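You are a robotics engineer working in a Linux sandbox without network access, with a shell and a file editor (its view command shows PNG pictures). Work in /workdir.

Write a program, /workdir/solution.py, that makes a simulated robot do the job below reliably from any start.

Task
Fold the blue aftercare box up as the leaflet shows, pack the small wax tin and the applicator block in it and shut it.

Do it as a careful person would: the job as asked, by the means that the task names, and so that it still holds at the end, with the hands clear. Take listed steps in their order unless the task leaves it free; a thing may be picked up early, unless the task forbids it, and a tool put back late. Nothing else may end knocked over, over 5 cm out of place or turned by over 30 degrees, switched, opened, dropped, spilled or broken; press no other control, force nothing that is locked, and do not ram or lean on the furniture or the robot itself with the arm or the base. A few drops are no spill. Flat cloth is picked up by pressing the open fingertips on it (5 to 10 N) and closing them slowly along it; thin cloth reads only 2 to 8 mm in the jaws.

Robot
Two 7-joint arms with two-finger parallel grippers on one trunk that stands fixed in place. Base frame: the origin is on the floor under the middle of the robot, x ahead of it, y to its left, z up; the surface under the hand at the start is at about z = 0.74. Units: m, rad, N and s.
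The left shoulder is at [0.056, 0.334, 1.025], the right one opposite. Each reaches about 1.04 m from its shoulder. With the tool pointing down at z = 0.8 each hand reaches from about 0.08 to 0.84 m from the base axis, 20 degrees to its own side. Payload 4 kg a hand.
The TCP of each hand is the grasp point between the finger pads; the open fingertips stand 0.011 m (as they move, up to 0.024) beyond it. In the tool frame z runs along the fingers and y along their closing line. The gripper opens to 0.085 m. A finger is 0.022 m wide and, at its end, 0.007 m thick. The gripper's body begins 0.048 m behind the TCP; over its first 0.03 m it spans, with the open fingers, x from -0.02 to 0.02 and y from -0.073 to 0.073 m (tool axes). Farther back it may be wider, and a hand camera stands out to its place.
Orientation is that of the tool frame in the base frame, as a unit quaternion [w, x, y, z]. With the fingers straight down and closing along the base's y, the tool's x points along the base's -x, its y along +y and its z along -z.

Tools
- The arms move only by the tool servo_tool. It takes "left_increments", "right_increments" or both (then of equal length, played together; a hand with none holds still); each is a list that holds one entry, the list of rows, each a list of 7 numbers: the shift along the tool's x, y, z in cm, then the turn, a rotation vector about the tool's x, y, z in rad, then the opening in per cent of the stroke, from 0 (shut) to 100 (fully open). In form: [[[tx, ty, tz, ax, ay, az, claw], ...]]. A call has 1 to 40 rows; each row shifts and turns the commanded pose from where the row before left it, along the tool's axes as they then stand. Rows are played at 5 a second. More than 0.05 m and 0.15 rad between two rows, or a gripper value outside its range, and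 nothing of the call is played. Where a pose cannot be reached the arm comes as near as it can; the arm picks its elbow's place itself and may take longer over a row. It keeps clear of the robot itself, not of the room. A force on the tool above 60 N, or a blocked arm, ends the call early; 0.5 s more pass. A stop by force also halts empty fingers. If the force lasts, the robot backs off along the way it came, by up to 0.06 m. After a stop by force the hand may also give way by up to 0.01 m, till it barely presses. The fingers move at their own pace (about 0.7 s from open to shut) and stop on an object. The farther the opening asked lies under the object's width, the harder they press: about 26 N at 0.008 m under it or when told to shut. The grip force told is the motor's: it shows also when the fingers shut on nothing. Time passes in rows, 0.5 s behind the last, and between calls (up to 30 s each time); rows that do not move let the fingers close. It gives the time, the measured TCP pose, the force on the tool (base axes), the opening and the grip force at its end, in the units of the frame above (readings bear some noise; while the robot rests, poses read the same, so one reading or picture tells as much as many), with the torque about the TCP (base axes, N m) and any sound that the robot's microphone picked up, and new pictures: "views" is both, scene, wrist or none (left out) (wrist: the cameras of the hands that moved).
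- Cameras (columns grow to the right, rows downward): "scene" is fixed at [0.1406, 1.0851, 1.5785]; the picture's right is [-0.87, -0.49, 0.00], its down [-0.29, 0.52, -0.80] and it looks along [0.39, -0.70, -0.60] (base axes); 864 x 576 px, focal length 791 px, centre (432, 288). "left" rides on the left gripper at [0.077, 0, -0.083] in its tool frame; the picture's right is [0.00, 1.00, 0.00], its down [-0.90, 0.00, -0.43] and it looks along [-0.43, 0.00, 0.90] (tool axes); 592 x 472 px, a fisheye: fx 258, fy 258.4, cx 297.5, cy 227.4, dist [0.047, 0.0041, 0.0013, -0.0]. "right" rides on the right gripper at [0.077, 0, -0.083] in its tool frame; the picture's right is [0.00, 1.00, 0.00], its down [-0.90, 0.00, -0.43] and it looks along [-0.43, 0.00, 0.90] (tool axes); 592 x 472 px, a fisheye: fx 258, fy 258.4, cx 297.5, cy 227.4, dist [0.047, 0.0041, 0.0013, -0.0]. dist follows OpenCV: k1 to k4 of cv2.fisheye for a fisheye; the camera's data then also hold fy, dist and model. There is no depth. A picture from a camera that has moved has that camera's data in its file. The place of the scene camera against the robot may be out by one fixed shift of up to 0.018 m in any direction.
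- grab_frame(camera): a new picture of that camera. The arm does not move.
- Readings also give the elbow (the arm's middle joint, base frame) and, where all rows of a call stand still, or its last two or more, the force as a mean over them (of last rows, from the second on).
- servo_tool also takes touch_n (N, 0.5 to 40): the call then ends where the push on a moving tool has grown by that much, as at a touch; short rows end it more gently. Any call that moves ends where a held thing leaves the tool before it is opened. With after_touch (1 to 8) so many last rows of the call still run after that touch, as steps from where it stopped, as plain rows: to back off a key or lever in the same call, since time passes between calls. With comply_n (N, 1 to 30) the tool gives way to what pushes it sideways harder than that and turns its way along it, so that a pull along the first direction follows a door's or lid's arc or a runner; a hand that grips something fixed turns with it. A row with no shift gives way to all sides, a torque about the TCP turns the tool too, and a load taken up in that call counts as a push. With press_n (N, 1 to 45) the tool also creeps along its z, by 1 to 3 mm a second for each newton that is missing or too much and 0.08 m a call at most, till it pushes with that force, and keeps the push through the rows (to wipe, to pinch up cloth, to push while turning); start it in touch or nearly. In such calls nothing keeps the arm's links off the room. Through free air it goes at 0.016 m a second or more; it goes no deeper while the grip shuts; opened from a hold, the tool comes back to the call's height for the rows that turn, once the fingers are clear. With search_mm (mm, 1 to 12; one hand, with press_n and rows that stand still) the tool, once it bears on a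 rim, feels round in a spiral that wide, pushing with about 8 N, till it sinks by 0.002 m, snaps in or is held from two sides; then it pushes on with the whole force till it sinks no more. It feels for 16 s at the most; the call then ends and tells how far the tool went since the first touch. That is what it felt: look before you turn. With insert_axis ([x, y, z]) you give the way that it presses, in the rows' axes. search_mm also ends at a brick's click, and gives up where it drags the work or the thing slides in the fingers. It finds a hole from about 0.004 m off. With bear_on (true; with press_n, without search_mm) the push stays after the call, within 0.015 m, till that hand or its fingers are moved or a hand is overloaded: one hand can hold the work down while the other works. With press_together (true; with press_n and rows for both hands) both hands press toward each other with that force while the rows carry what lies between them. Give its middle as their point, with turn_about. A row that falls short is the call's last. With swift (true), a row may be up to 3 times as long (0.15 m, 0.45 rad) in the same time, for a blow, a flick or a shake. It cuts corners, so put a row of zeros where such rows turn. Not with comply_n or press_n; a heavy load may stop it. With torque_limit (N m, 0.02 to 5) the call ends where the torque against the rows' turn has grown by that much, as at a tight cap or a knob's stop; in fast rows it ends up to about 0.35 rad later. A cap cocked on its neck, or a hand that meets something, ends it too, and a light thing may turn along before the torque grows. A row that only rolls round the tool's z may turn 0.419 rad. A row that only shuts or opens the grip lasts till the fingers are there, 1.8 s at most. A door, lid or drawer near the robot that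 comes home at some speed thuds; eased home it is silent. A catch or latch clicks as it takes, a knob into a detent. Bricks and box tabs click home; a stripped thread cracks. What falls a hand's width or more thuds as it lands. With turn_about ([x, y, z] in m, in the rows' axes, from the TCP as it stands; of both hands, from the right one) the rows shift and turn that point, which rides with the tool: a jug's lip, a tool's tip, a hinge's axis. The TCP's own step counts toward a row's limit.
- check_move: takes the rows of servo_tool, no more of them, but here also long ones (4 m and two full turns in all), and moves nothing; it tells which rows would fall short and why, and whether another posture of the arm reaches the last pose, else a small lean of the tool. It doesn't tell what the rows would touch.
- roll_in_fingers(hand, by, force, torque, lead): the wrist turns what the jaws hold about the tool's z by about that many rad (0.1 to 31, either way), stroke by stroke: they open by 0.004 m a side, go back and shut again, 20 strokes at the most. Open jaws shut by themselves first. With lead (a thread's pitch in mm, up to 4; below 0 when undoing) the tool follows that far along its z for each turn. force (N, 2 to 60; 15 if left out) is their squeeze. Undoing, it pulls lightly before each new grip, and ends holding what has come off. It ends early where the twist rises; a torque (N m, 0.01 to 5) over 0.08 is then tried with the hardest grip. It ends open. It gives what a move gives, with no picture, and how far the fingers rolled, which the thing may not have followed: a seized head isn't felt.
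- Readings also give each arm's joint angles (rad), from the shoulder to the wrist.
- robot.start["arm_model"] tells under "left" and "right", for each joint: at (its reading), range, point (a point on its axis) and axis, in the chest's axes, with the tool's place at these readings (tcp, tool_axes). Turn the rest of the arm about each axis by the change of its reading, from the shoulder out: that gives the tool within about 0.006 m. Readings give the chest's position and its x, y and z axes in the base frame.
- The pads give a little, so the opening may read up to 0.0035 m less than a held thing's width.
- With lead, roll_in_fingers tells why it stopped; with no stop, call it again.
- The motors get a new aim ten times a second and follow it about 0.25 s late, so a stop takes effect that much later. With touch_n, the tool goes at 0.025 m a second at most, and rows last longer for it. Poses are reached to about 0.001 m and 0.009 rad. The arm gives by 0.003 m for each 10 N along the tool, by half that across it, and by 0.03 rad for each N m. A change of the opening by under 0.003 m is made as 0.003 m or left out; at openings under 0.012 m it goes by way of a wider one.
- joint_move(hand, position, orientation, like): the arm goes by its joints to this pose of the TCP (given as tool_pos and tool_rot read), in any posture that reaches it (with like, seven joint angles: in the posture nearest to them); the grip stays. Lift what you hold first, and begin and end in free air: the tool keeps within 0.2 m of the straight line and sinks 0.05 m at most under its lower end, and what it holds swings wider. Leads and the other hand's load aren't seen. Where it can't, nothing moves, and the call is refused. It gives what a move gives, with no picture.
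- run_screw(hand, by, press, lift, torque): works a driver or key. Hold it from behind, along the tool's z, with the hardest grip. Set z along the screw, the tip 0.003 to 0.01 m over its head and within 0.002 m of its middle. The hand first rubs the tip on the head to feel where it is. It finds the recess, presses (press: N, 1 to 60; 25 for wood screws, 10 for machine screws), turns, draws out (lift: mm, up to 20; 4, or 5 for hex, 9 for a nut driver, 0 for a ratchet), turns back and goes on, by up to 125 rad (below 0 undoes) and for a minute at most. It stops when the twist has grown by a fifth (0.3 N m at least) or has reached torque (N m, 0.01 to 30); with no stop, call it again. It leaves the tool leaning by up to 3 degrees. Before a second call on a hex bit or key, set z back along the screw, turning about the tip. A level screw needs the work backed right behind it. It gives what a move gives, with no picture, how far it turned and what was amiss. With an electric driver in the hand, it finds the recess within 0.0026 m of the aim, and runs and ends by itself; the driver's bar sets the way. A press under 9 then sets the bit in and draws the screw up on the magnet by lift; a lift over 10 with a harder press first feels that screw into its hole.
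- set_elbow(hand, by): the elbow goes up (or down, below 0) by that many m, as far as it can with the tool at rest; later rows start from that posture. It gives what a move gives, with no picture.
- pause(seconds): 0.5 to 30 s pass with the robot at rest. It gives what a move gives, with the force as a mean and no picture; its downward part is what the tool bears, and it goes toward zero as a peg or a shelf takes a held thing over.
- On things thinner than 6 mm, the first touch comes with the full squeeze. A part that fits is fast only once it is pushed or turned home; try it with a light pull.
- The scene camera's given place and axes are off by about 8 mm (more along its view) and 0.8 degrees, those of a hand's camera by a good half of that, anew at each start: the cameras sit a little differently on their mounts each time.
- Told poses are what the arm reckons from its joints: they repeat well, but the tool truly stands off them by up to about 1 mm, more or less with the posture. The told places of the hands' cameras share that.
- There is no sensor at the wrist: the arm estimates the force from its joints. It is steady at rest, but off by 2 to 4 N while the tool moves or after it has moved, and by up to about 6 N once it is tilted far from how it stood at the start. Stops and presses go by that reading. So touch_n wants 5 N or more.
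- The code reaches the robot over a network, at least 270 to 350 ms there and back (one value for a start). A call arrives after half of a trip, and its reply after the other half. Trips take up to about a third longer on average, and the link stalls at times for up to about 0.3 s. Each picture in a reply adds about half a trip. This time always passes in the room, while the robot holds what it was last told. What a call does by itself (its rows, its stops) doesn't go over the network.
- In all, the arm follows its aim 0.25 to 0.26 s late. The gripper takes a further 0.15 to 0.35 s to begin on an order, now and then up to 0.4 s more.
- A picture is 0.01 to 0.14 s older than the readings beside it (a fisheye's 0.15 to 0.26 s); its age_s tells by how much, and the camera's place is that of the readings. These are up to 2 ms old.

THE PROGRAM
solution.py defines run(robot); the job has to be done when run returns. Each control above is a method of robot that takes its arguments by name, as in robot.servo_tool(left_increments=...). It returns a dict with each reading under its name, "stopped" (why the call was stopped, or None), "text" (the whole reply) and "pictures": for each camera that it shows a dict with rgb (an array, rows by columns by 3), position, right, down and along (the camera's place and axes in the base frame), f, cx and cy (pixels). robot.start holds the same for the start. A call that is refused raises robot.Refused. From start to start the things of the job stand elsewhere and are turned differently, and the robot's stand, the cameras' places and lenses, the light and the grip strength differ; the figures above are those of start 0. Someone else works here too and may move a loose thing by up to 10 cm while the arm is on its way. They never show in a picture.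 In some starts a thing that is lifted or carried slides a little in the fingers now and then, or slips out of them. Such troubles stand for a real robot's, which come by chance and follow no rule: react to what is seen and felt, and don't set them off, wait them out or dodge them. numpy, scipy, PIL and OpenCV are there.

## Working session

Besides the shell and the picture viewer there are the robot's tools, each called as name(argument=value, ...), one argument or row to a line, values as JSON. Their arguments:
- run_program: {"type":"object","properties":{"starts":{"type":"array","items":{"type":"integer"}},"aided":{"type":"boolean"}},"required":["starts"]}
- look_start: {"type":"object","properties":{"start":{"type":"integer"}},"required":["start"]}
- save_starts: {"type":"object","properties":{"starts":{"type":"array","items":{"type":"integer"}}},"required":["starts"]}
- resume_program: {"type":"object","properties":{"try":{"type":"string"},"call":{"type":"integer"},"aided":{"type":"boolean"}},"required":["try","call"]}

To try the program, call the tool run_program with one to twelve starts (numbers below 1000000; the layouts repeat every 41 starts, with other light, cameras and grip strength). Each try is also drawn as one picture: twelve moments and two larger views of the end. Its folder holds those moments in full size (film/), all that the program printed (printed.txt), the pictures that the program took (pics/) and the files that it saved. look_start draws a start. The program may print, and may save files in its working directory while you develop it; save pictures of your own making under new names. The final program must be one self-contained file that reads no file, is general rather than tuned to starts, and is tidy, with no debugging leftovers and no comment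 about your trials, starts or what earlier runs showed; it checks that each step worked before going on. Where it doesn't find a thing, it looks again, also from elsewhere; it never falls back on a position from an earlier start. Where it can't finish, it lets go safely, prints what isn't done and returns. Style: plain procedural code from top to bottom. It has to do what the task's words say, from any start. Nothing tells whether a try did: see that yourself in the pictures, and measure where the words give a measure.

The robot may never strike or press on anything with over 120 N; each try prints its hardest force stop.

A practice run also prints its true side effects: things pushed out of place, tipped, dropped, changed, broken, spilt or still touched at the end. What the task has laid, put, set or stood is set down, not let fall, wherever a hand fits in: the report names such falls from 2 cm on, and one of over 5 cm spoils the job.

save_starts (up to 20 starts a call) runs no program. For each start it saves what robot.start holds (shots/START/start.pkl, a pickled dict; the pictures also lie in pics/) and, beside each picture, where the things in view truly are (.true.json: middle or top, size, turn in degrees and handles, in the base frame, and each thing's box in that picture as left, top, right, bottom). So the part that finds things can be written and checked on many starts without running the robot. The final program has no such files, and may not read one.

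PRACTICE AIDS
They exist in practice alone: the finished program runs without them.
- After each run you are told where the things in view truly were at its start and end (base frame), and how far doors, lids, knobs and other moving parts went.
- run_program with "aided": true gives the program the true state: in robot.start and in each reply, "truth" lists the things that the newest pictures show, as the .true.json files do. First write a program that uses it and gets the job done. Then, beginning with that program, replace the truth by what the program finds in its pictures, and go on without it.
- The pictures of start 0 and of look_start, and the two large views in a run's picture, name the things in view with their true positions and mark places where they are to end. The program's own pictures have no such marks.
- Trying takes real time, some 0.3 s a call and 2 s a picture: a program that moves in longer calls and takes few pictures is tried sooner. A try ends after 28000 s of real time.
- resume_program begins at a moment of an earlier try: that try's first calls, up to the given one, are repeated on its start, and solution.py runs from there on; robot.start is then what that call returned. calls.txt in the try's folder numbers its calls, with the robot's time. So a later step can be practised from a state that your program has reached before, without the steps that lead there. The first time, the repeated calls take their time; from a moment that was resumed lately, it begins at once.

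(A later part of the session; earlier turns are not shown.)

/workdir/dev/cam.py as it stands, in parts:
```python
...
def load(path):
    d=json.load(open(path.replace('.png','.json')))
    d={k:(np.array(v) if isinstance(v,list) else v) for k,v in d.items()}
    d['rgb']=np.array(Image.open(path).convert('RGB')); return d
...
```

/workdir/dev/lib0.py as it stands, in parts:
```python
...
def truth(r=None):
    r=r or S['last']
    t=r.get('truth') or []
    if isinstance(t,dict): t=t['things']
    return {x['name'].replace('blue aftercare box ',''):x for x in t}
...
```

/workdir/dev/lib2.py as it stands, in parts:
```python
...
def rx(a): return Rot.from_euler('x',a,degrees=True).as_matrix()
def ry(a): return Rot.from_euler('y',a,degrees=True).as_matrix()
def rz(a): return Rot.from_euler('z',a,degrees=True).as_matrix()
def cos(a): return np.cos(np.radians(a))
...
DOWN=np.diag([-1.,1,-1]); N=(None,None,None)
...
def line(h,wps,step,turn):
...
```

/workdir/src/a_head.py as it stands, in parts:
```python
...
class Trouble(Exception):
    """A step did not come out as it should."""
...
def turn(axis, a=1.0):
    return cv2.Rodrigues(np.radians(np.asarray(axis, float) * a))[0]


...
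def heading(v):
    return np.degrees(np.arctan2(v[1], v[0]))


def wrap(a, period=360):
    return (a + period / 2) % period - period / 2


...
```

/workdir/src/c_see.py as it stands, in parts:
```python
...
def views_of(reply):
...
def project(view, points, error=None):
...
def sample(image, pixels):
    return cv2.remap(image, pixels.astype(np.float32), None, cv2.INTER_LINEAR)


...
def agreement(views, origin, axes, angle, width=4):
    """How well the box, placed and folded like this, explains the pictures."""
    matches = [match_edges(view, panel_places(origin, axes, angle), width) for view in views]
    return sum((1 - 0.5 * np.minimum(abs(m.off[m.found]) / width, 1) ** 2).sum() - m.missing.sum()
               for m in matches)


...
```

```bash
cd /workdir && cat > dev/t2.py <<'EOF'
exec(open('dev/vt.py').read())
sys.path.insert(0,'dev'); from geo import truth,pose
rows=[]
for s in range(0,41,3):
    T=truth(s); vs=views_of(pickle.load(open(f'shots/{s}/start.pkl','rb'))); col=[]
    for n in('small wax tin','applicator block'):
        c=np.array(T[n]['centre'])*1000
        X,Y=np.meshgrid(np.arange(-64,64),np.arange(-64,64),indexing='ij'); P=np.stack([c[0]-X,c[1]-Y,X*0+759],-1)
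        for v in sorted(vs,key=lambda v:v.name): col.append(sample(v.rgb,project(v,P)))
    rows.append(np.vstack(col))
cv2.imwrite('dev/m.png',np.hstack(rows)[...,::-1])
for s in range(41):
    T=truth(s); o=[]
    for n in('small wax tin','applicator block'):
        if n not in T: o.append('--'); continue
        c=np.array(T[n]['centre'])*1000; d=[c[:2]-SHOULDER[h][:2] for h in('right','left')]
        if np.linalg.norm(d[0])>715: o.append(f"{n[-3:]} {np.linalg.norm(d[0]):.0f} {np.linalg.norm(d[1]):.0f} {wrap(T[n]['yaw']-heading(d[0]),180):.0f}")
    if o: print(s,o,end='; ')
EOF
python3 dev/t2.py
```

```text
1 ['tin 769 800 37']; 3 ['ock 756 920 -56']; 4 ['ock 764 837 -10']; 5 ['ock 718 829 73']; 8 ['tin 794 939 23']; 9 ['ock 746 717 41']; 11 ['tin 808 470 -77', 'ock 1133 727 51']; 12 ['ock 765 901 -76']; 13 ['ock 818 871 14']; 16 ['ock 752 781 15']; 18 ['ock 798 911 83']; 22 ['ock 720 819 -41']; 23 ['ock 744 790 -62']; 24 ['ock 762 809 23']; 25 ['tin 725 755 -16']; 26 ['tin 740 730 -53', 'ock 720 812 55']; 27 ['ock 724 879 45']; 28 ['ock 731 751 30']; 31 ['tin 751 840 -15']; 33 ['ock 821 848 43']; 39 ['tin 804 855 20', 'ock 728 886 2']; [ WARN:0@0.668] global loadsave.cpp:1063 imwrite_ Unsupported depth image for selected encoder is fallbacked to CV_8U.
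```

View /workdir/dev/m.png

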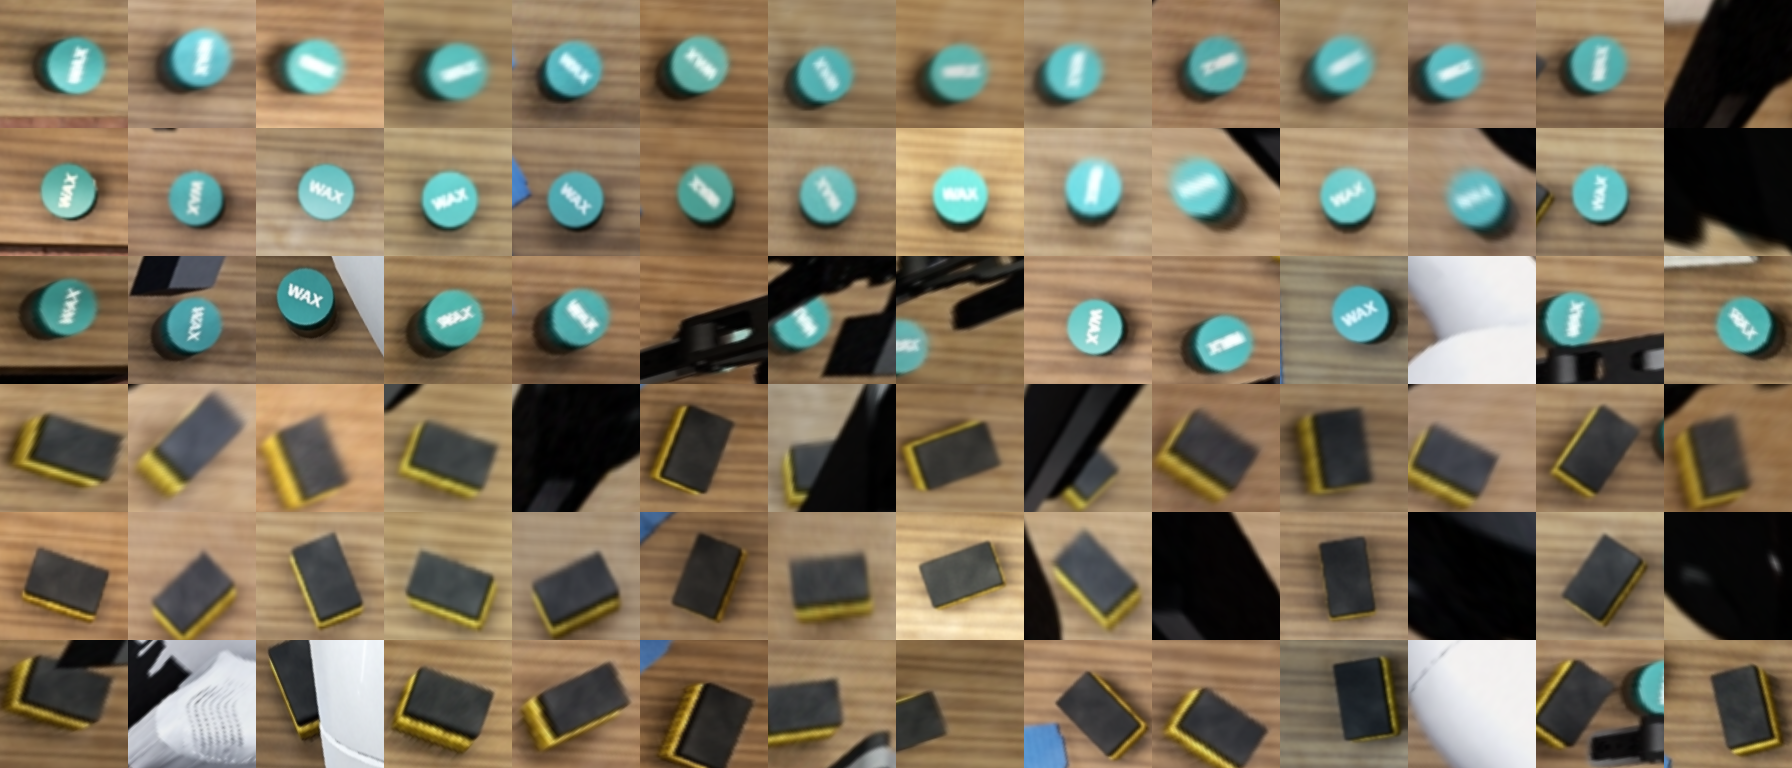

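```bash
cd /workdir && cat > src/b_move.py <<'EOF'
# ---------------------------------------------------------------- moving

ACROSS = rz(180) @ DOWN  # jaws close along the box's y, camera on the far side
TOE = (11, 0, 0)  # the edge of the shut fingertips on the camera's side
HEEL = (-11, 0, 0)


def end_of(hand):
    return -1 if hand == F else 1


def outward(hand, lean=0, tilt=0):
    """Jaws close along the box's x; the camera and the lean are toward the hand's own end."""
    return rx(-end_of(hand) * lean) @ ry(tilt) @ rz(-end_of(hand) * 90) @ DOWN


def tip_length(gap):
    """How far the fingertips stand beyond the TCP at this opening."""
    return 24 - 54.8 * (0.993 - np.sqrt(1 - (0.12 + gap / 159) ** 2))


def at(point, rot, gap, spot=(0, 0, 0)):
    """The pose that puts this spot of the fingertips on the point."""
    return vec(*point) - rot @ (vec(*spot) + (0, 0, tip_length(gap))), rot, gap


def jaws(gap):
    return [(None, None, gap), STAY, STAY, STAY]


def to_base(point):
    return box.origin + np.asarray(point) @ box.axes.T


def to_box(point):
    return (np.asarray(point) - box.origin) @ box.axes


def mirror():
    return np.diag([1, np.sign(np.linalg.det(box.axes)), 1])


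def measured(hand):
    w, x, y, z = arms.reading[hand + '_tool_rot']
    return np.array(arms.reading[hand + '_tool_pos']) * 1000, Rotation.from_quat([x, y, z, w]).as_matrix()


def opening(hand):
    return arms.reading[hand + '_opening'] * 1000


def force(hand):
    return np.array(arms.reading[hand + '_force']) @ box.axes


def aimed(hand):
    return to_box(arms.aim[hand][0])


def yielded(hand):
    """How far what the hand touches keeps it from where it is aimed."""
    return to_box(measured(hand)[0]) - aimed(hand)


def lean_and_spin(hand, rot):
    """Split an orientation into its lean and its spin, within the range of the hand's last joint."""
    axis = np.cross((0, 0, -1), rot[:, 2])
    size = np.linalg.norm(axis) + 1e-12
    lean = axis / size * np.degrees(np.arctan2(size, -rot[2, 2]))
    middle = 145 if hand == 'left' else -145
    return lean, middle + wrap(heading((turn(-lean) @ rot @ DOWN)[:, 0]) - middle)


def trace(hand, waypoints, step):
    """Cut a path into poses of the base frame, one for each row."""
    place, rot, gap = arms.aim[hand]
    lean, spin = lean_and_spin(hand, rot)
    poses = []
    for point, rot, new_gap in waypoints:
        new_place = place if point is None else to_base(point)
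        new_lean, new_spin = (lean, spin) if rot is None else lean_and_spin(hand, box.axes @ rot @ mirror())
        gap = gap if new_gap is None else new_gap
        swing = np.linalg.norm(new_lean - lean) + abs(new_spin - spin)
        count = int(max(np.linalg.norm(new_place - place) / step, swing / 8.3)) + 1
        for t in np.linspace(0, 1, count + 1)[1:]:
            between = turn(lean + (new_lean - lean) * t) @ rz(spin + (new_spin - spin) * t) @ DOWN
            poses.append((place + (new_place - place) * t, between, gap))
        place, lean, spin = new_place, new_lean, new_spin
    return poses


def rows_for(hand, poses):
    rows = []
    for pose in poses:
        place, rot, _ = arms.aim[hand]
        swing = Rotation.from_matrix(rot.T @ pose[1]).as_rotvec()
        rows.append(vec(*rot.T @ (pose[0] - place) / 10, *swing, min(100, pose[2] / 0.85)).tolist())
        arms.aim[hand] = pose
    return rows


def play(paths, step=35, carrying=False, **options):
    """Move the hands along their paths together; a hand that holds the box down keeps its push."""
    if arms.holder:
        paths = {arms.holder: [STAY], **paths}
    poses = {hand: trace(hand, path, step) for hand, path in paths.items()}
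    count = max(map(len, poses.values()))
    poses = {hand: part + part[-1:] * (count - len(part)) for hand, part in poses.items()}
    done = 0
    while done < count:
        rows = {hand + '_increments': [rows_for(hand, part[done:done + 40])] for hand, part in poses.items()}
        try:
            arms.reading = arms.robot.servo_tool(**rows, **options)
            text = arms.reading['text']
            arms.clicks += sum(line.count('click') for line in text.splitlines() if line.startswith('heard'))
            stopped = arms.reading['stopped'] or ''.join(re.findall('.*out of reach.*', text))
        except arms.robot.Refused as refusal:
            stopped = f'a move was refused: {refusal}'
        if not stopped:
            done += 40
            continue
        row = re.search(r'row (\d+)', stopped)
        done = min(count, done + (int(row[1]) if row else 1))
        for hand, part in poses.items():
            arms.aim[hand] = (*measured(hand), part[done - 1][2])
        if 'as was asked' in stopped:
            return arms.reading
        if carrying or 'left the tool' not in stopped:
            raise Trouble(stopped)
        rest = {hand: [(to_box(p), box.axes.T @ r @ mirror(), gap) for p, r, gap in part[done - 1:]]
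                for hand, part in poses.items()}
        return play(rest, step, **options)
    return arms.reading


def go(hand, *waypoints, **options):
    return play({hand: waypoints}, **options)


def above(hand, height):
    """The waypoint straight over the hand with its TCP at least so high."""
    x, y, z = aimed(hand)
    return vec(x, y, max(z, height)), None, None


def bear(hand, push):
    """Press down with about this force, by aiming under what the fingertips nearly touch."""
    arm = (measured(hand)[0] - SHOULDER[hand])[:2]
    length = np.linalg.norm(arm)
    sag = vec(*(-0.33 * arm / length), -1) @ box.axes
    softness = 0.25 + 1.3e-6 * length ** 2
    push = min(push, 25 / softness)
    unloaded = force(hand)
    go(hand, (aimed(hand) - (0, 0, 4), None, None),
       (aimed(hand) - (0, 0, 4) + 0.8 * push * softness * sag, None, None), STAY, step=4)
    felt = force(hand) - unloaded
    depth = vec(felt[0], felt[1], 0) / 1.45 + (push - felt[2]) * softness * sag - yielded(hand)
    depth *= min(1, 27 / np.linalg.norm(depth))
    go(hand, (aimed(hand) + yielded(hand) + depth, None, None), STAY, step=4)
    arms.holder = hand
    if force(hand)[2] - unloaded[2] < 0.5 * push:
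        raise Trouble('the fingertips found nothing to press on')


def let_go(hand, height):
    """Ease off whatever push the hand has, then lift it."""
    here = aimed(hand) + yielded(hand)
    if arms.holder == hand:
        arms.holder = None
    go(hand, (here, None, None), (vec(here[0], here[1], max(here[2] + 10, height)), None, None), step=12)


def hold_floor(hand, y, push, lean):
    rot = outward(hand, lean)
    go(hand, above(hand, 100), at((0, y, 75), rot, 0, TOE), STAY, at((0, y, 7), rot, 0, TOE))
    bear(hand, push)
    if (aimed(hand) + yielded(hand))[2] > 36:
        raise Trouble('the fingertips did not get down to the floor of the box')


def base_pose(x, y, height, spin, gap):
    """An upright pose over a place of the base frame."""
    return at(to_box((x, y, TABLE + height)), box.axes.T @ rz(spin) @ DOWN @ mirror(), gap)


def stand_aside(hand):
    spin = lean_and_spin(hand, arms.aim[hand][1])[1]
    go(hand, above(hand, 260), base_pose(330, 1.35 * SHOULDER[hand][1], 260, spin, 60), step=45)


def clear_hands():
    """Draw both hands back from the work; a thing in the jaws is first set down."""
    for hand in sorted(SHOULDER, key=lambda name: name == arms.holder):
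        try:
            if opening(hand) > arms.aim[hand][2] + 20:
                go(hand, (vec(*aimed(hand)[:2], 22), None, None), step=5, touch_n=8)
            if opening(hand) > arms.aim[hand][2] + 1.5:
                go(hand, *jaws(opening(hand) + 14))
            let_go(hand, 0)
            backward = -arms.aim[hand][1][:, 2] @ box.axes
            go(hand, (aimed(hand) + 60 * backward, None, None), step=15)
            go(hand, above(hand, 150))
        except Trouble as trouble:
            print(f'The {hand} hand could not draw back fully: {trouble}')


EOF
cat > src/d_room.py <<'EOF'
# ---------------------------------------------------------------- the table and the loose things

CELL = 4
MAP_CORNER = vec(60, -760)
MAP = np.stack(np.meshgrid(np.arange(290), np.arange(440), indexing='ij'), -1) * CELL + MAP_CORNER
SIZE = {'tin': (56, 56), 'block': (80, 50)}
RADIUS = {'tin': 28, 'block': 46}
OUTLINE = EDGE_POINT[EDGE_CUT][::4, :2]


def from_above(view, image, grid, height):
    return sample(image, project(view, np.dstack([grid, np.full(grid.shape[:2], TABLE + height)])))


def disc(cells):
    return cv2.getStructuringElement(cv2.MORPH_ELLIPSE, (cells, cells))


def footprint(origin, axes, shape, corner):
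    """The cells of a map that the flat blank covers."""
    mask = np.zeros(shape, np.uint8)
    for panel in PANELS.values():
        cells = (origin[:2] + np.array(panel[3]) @ axes[:2, :2].T - corner) / CELL
        cv2.fillConvexPoly(mask, np.round(cells[:, ::-1]).astype(np.int32), 1)
    return mask


def on_map(field, points):
    cells = np.clip(np.round((points - MAP_CORNER) / CELL).astype(int), 0, np.array(field.shape) - 1)
    return field[cells[..., 0], cells[..., 1]]


def depth_in(mask):
    """The distance to the border of a region, negative outside it."""
    mask = mask.astype(np.uint8)
    return CELL * (cv2.distanceTransform(mask, cv2.DIST_L2, 5).clip(0, 999)
                   - cv2.distanceTransform(1 - mask, cv2.DIST_L2, 5).clip(0, 999))


def find_blank(views):
    """Search the whole table for the flat blank."""
    blue = np.array([from_above(view, view.blue, MAP, 3) for view in views])
    votes = np.clip((blue > 0.2).sum(0) - (blue < -0.08).sum(0), -1, 1).astype(np.float32)
    guesses = []
    for yaw in range(0, 360, 4):
        shape = footprint(vec(0, 0), rz(yaw), (191, 191), vec(-95, -95) * CELL)
        score = cv2.filter2D(votes, -1, 2.0 * shape - cv2.dilate(shape, disc(13)), borderType=cv2.BORDER_CONSTANT)
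        guesses.append((score.max() / shape.sum(), yaw, *MAP.reshape(-1, 2)[score.argmax()]))
    best = max(guesses)
    opposite = max(guess for guess in guesses if abs(wrap(guess[1] - best[1])) > 150)
    near = [view for view in views if view.name != 'scene']
    fits = []
    for score, yaw, x, y in (best, opposite):
        box.origin, box.axes = vec(x, y, TABLE), rz(yaw) @ np.diag([1 if cos(yaw) > 0 else -1, 1, 1])
        if score > 0.6 and fit(near, widths=(20, 12, 8)):
            fits.append((agreement(near, box.origin, box.axes, {}, 8), box.origin, box.axes))
    if fits:
        _, box.origin, box.axes = max(fits, key=lambda entry: entry[0])
    return bool(fits)


def find_thing(views, name, grid=MAP):
    """The place and heading of the tin or the block, or None, from the nearest picture that shows it."""
    cell = grid[1, 0, 0] - grid[0, 0, 0]
    length, width = SIZE[name]
    sightings = []
    for view in views:
        red, green, blue = np.moveaxis(from_above(view, view.rgb, grid, 17) + 8, -1, 0)
        if name == 'tin':
            mask = (green > 1.15 * red) & (green > 0.86 * blue) & (blue > 0.78 * green)
        else:
            light = np.percentile(view.rgb[::4, ::4].max(2), 85)
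            mask = (abs(np.log(blue / red) - 0.04) < 0.32) & (green < 0.72 * light) & (green > 0.16 * light)
        yellow = (green > 2 * blue) & (red > green)
        mask = cv2.morphologyEx(mask.astype(np.uint8), cv2.MORPH_OPEN, disc(3 if cell > 2 else 7))
        for contour in cv2.findContours(mask, cv2.RETR_LIST, cv2.CHAIN_APPROX_NONE)[0]:
            border = grid[contour[:, 0, 1], contour[:, 0, 0]].astype(np.float32)
            middle, (a, b), yaw = cv2.minAreaRect(border)
            fill = cv2.contourArea(cv2.convexHull(border)) / max(a * b, 1)
            error = max(abs(max(a, b) + cell - length), abs(min(a, b) + cell - width))
            distance = np.linalg.norm(view.place - (*middle, TABLE))
            if error > 7 + distance / 70 or abs(fill - (0.79 if name == 'tin' else 0.95)) > 0.12:
                continue
            ring = abs(np.linalg.norm(grid - middle, axis=2) - 45) < 25
            if name == 'block' and distance > 330 and yellow[ring].sum() * cell ** 2 < 60:
                continue
            sightings.append((distance + 20 * error, vec(*middle), yaw if a > b else yaw + 90))
    if not sightings:
        return None
    _, room.things[name], yaw = min(sightings, key=lambda entry: entry[0])
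    return room.things[name], yaw


def map_table(views):
    """Find the table's border, and what stands on it besides the blank and the two things."""
    blank = footprint(box.origin, box.axes, MAP.shape[:2], MAP_CORNER)
    ring = abs(depth_in(blank) + 35) < 15
    votes = np.zeros(MAP.shape[:2])
    for view in views:
        red, green, blue = np.moveaxis(np.log(cv2.blur(from_above(view, view.rgb, MAP, 0), (3, 3)) + 4), -1, 0)
        warmth = red - blue
        warm = (warmth > 0.15) & (red > 3.7)
        if (ring & warm).sum() < 100:
            continue
        redness = red - green - 0.35 * warmth
        bright = warm & (warmth > 0.55 * np.median(warmth[ring & warm]))
        wood = abs(redness - np.median(redness[ring & warm])) < 0.06
        votes += bright * np.where(wood, 1, -0.7) * (0.6 if view.name == 'scene' else 1)
    known = depth_in(blank) > -14
    for name, place in room.things.items():
        known |= np.linalg.norm(MAP - place, axis=2) < RADIUS[name] + 18
    wood = cv2.morphologyEx((votes > 0).astype(np.uint8), cv2.MORPH_OPEN, disc(7))
    labels = cv2.connectedComponents(wood | known)[1]
    table = np.zeros_like(wood)
    cv2.fillConvexPoly(table, cv2.convexHull(cv2.findNonZero(wood * (labels == labels[blank > 0][0]))), 1)
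    room.inside = depth_in(table)
    taken = (room.inside > 25) & (votes <= 0) & ~known
    room.clear = -depth_in(cv2.morphologyEx(taken.astype(np.uint8), cv2.MORPH_OPEN, disc(7)))


# The farthest places of the wrists, the room that the hands sweep, and where the fingertips
# come down on the table while the box is folded, all in the box frame.
FRONT_WRISTS = vec((30, -82, 350), (-5, -116, 420), (100, -175, 340), (82, -125, 305), (156, -230, 225),
                   (0, -125, 375), (0, 38, 345))
BACK_WRISTS = vec((192, 118, 325), (208, 160, 315), (98, 495, 465), (0, 82, 525), (0, 620, 280),
                  (-220, -78, 350), (0, 50, 375))
SWEPT = vec(*[(x, y) for x in (-150, 0, 120, 240) for y in range(-40, 161, 50)],
            *[(x, y) for x in (-120, 0, 100, 190) for y in (-150, -100, 210, 260, 310)],
            *[(x, y) for x in (-60, 20, 95) for y in (-270, -210, 360, 410, 450)])
LANDINGS = vec(*[(s * x, y) for s in SIDES for x in (150, 190) for y in (10, 55)],
               (0, -210), (0, -240), (0, 350), (0, 375))


def choose_workplace():
    """Where both arms reach all of the blank with room to work; also the way there as outlines."""
    best = None
    spots = MAP[70:160:2, 130:320:2].reshape(-1, 1, 2)
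    start_yaw = heading(box.axes[:, 0])
    for yaw in [*range(-24, 25, 4), np.clip(start_yaw, -24, 24)]:
        def placed(points, share=1.0):
            axes = rz((yaw - start_yaw) * share) @ box.axes
            return box.origin[:2] + (spots - box.origin[:2]) * share + points[:, :2] @ axes[:2, :2].T

        def lack(room_left):
            return np.maximum(-room_left, 0).max(1)

        moved = np.linalg.norm(spots[:, 0] - box.origin[:2], axis=1) + 2 * abs(yaw - start_yaw)
        cost = 0.1 * moved + 0.8 * abs(yaw)
        for hand, wrists in ((F, FRONT_WRISTS), (B, BACK_WRISTS)):
            spare = WRIST_REACH - np.hypot(np.linalg.norm(placed(wrists) - SHOULDER[hand][:2], axis=2),
                                           wrists[:, 2] + TABLE - SHOULDER[hand][2])
            cost += 20 * lack(spare) + 0.7 * lack(spare - 30)
        cost += 20 * lack(on_map(room.inside, placed(vec((0, 45), (0, -45), (-30, -80)))) - 30)
        cost += 1.5 * lack(on_map(room.inside, placed(vec(*PANELS['floor'][3]))) - 15)
        cost += 0.7 * lack(on_map(room.inside, placed(vec((0, -195), (0, 335)))) - 15)
        clear = on_map(room.clear, placed(SWEPT))
        cost += 10 * lack(clear - 10) + 0.5 * lack(clear - 40)
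        way = np.concatenate([placed(OUTLINE, share) for share in (0.3, 0.65, 1)] + [placed(LANDINGS)], 1)
        cost += 5 * lack(on_map(room.clear, way) - 5)
        for name, place in room.things.items():
            overlap = lack(np.linalg.norm(way - place, axis=2) - RADIUS[name] - 10)
            cost += 30 * (overlap > 0) + 0.3 * overlap
        i = cost.argmin()
        if best is None or cost[i] < best[0]:
            best = cost[i], spots[i, 0], yaw - start_yaw, way[i]
    return best[1:]


EOF
cat > dev/t3.py <<'EOF'
exec(open('dev/vt.py').read())
sys.path.insert(0,'dev'); from geo import truth,pose
ims=[]
for s in range(41):
    T=truth(s); vs=views_of(pickle.load(open(f'shots/{s}/start.pkl','rb'))); c,a=pose(T); t=time.time()
    room.things={}; ok=find_blank(vs); e=box.origin[:2]-c[:2]*1000; ea=wrap(heading(box.axes[:,1])-90-np.degrees(a))
    o=f"{s} {'' if ok and np.abs(e).max()<7 and abs(ea)<1 else (ok,e,ea)}"
    for n,k in(('small wax tin','tin'),('applicator block','block')):
        r=find_thing(vs,k); tc=np.array(T[n]['centre'][:2])*1000
        if r is None or np.abs(r[0]-tc).max()>14: o+=f" {k} {None if r is None else r[0]-tc}"; room.things[k]=tc
    map_table(vs); F,B=('right','left') if np.linalg.det(box.axes)>0 else ('left','right')
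    spot,dy,way=choose_workplace(); ax=rz(dy)@box.axes
    sp=[int(np.linalg.norm(vec(*spot,740)+w@ax.T-SHOULDER[h],axis=1).max()) for h,w in((F,FRONT_WRISTS),(B,BACK_WRISTS))]
    print(o,spot,round(heading(ax[:,0])),sp,int(on_map(room.inside,spot)),[k for k,p in room.things.items() if np.linalg.norm(way-p,axis=1).min()<RADIUS[k]+10],end=' | ')
    tops=np.array([from_above(v,v.rgb,MAP,0) for v in vs if v.name!='scene']); im=np.ascontiguousarray(tops.max(0).astype(np.uint8))
    im[abs(room.inside)<5]=(255,255,0); im[abs(room.clear)<5]=(255,0,0); im[abs(depth_in(footprint(spot,ax,MAP.shape[:2],MAP_CORNER)))<5]=(0,0,120)
    for p in spot+SWEPT@ax[:2,:2].T: cv2.circle(im,tuple(int(x) for x in ((p-MAP_CORNER)/CELL)[::-1]),2,(255,0,255),-1)
    im=cv2.resize(im[270:40:-1,420:50:-1],None,fx=.72,fy=.72,interpolation=cv2.INTER_AREA); cv2.putText(im,str(s),(3,15),0,0.5,(0,255,0),2); ims.append(im)
print(time.time()-t)
ims.append(ims[0]*0)
cv2.imwrite('dev/m.png',np.vstack([np.hstack(ims[i:i+7]) for i in range(0,42,7)])[...,::-1])
EOF
python3 dev/t3.py
```

```text
0 (True, array([ 1.2, -7.6]), np.float64(-0.7767888296576189)) [508. 152.] 0 [692, 657] 96 ['tin'] | 1  [460. 184.] 0 [687, 632] 96 [] | 2  [548.  96.] 0 [678, 700] 184 [] | 3 (True, array([-6.8, -8.9]), np.float64(0.16619581475276846)) [532. 104.] -4 [674, 696] 120 [] | 4 (True, array([-2. , -7.1]), np.float64(-0.21617461626908607)) [540. 120.] 0 [689, 690] 132 [] | 5  [540. 120.] 0 [689, 690] 140 [] | 6  [516. 144.] 0 [691, 665] 152 [] | 7 (True, array([-2.2, -3.5]), np.float64(1.0819694362480163)) [452. 192.] 0 [689, 630] 92 [] | 8  tin [-240.  290.] [548. 112.] 0 [689, 699] 88 [] | 9 (True, array([-7.4, -1.2]), np.float64(0.05042322032372226)) [508. 152.] 0 [692, 657] 152 [] | 10  [468. 136.] 0 [654, 617] 112 ['tin']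 | 11  [524. 256.] 12 [777, 650] 95 ['tin'] | 12  [532.  80.] 0 [657, 687] 120 [] | 13  [484.  64.] 0 [611, 642] 120 [] | 14  [492. 160.] 0 [687, 645] 124 [] | 15  [492. 160.] 0 [687, 645] 132 [] | 16  [508. 152.] 0 [692, 657] 100 [] | 17  [468. 208.] -12 [614, 699] 108 [] | 18  [524.  48.] 0 [641, 684] 160 [] | 19  [516. 128.] 0 [679, 666] 152 [] | 20  [444.  96.] 0 [608, 597] 80 [] | 21  [444. 144.] 0 [645, 598] 92 [] | 22  [484. 160.] 0 [682, 638] 123 [] | 23  [484. 136.] 0 [664, 633] 132 [] | 24  [556. 104.] 0 [690, 708] 96 [] | 25  [516. 144.] 0 [691, 665] 152 [] | 26 (True, array([-8.1,  0.2]), np.float64(0.8647232729597931)) [460. 112.] 0 [630, 611] 108 [] | 27 (True, array([ 0.5, 10.2]), np.float64(0.36217825968836337)) [548. 112.] 0 [689, 699] 92 [] | 28  [540. 120.] 0 [689, 690] 180 [] | 29  tin [ -3. -15.] block [ -1.3 -17.3] [516. -16.] 0 [621, 691] 156 [] | 30  [516.  72.] -4 [632, 697] 100 ['block'] | 31  [532.  96.] 0 [667, 685] 120 [] | 32  [524. 136.] 0 [690, 673] 164 [] | 33 (True, array([-3.3,  8.2]), np.float64(-0.04266564934300732)) tin [-7.2 19.6] [524. 136.] 0 [690, 673] 116 [] | 34  [540. 120.] 0 [689, 690] 128 [] | 35 (True, array([-7.3,  0.3]), np.float64(-0.1083647847953273)) [500. 128.] 0 [668, 650] 160 [] | 36  [556. 120.] 4 [710, 694] 140 ['block'] | 37 (True, array([-7. ,  1.9]), np.float64(0.15876812883738012)) [508. 152.] 0 [692, 657] 104 [] | 38  [452. 152.] 0 [553, 691] 92 [] | 39  tin [ -5. -17.] [548.  80.] 0 [672, 702] 92 [] | 40 (True, array([-7.9, -7.8]), np.float64(-0.23832949842005746)) [492. 168.] 0 [694, 649] 132 [] | 2.410034656524658
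```

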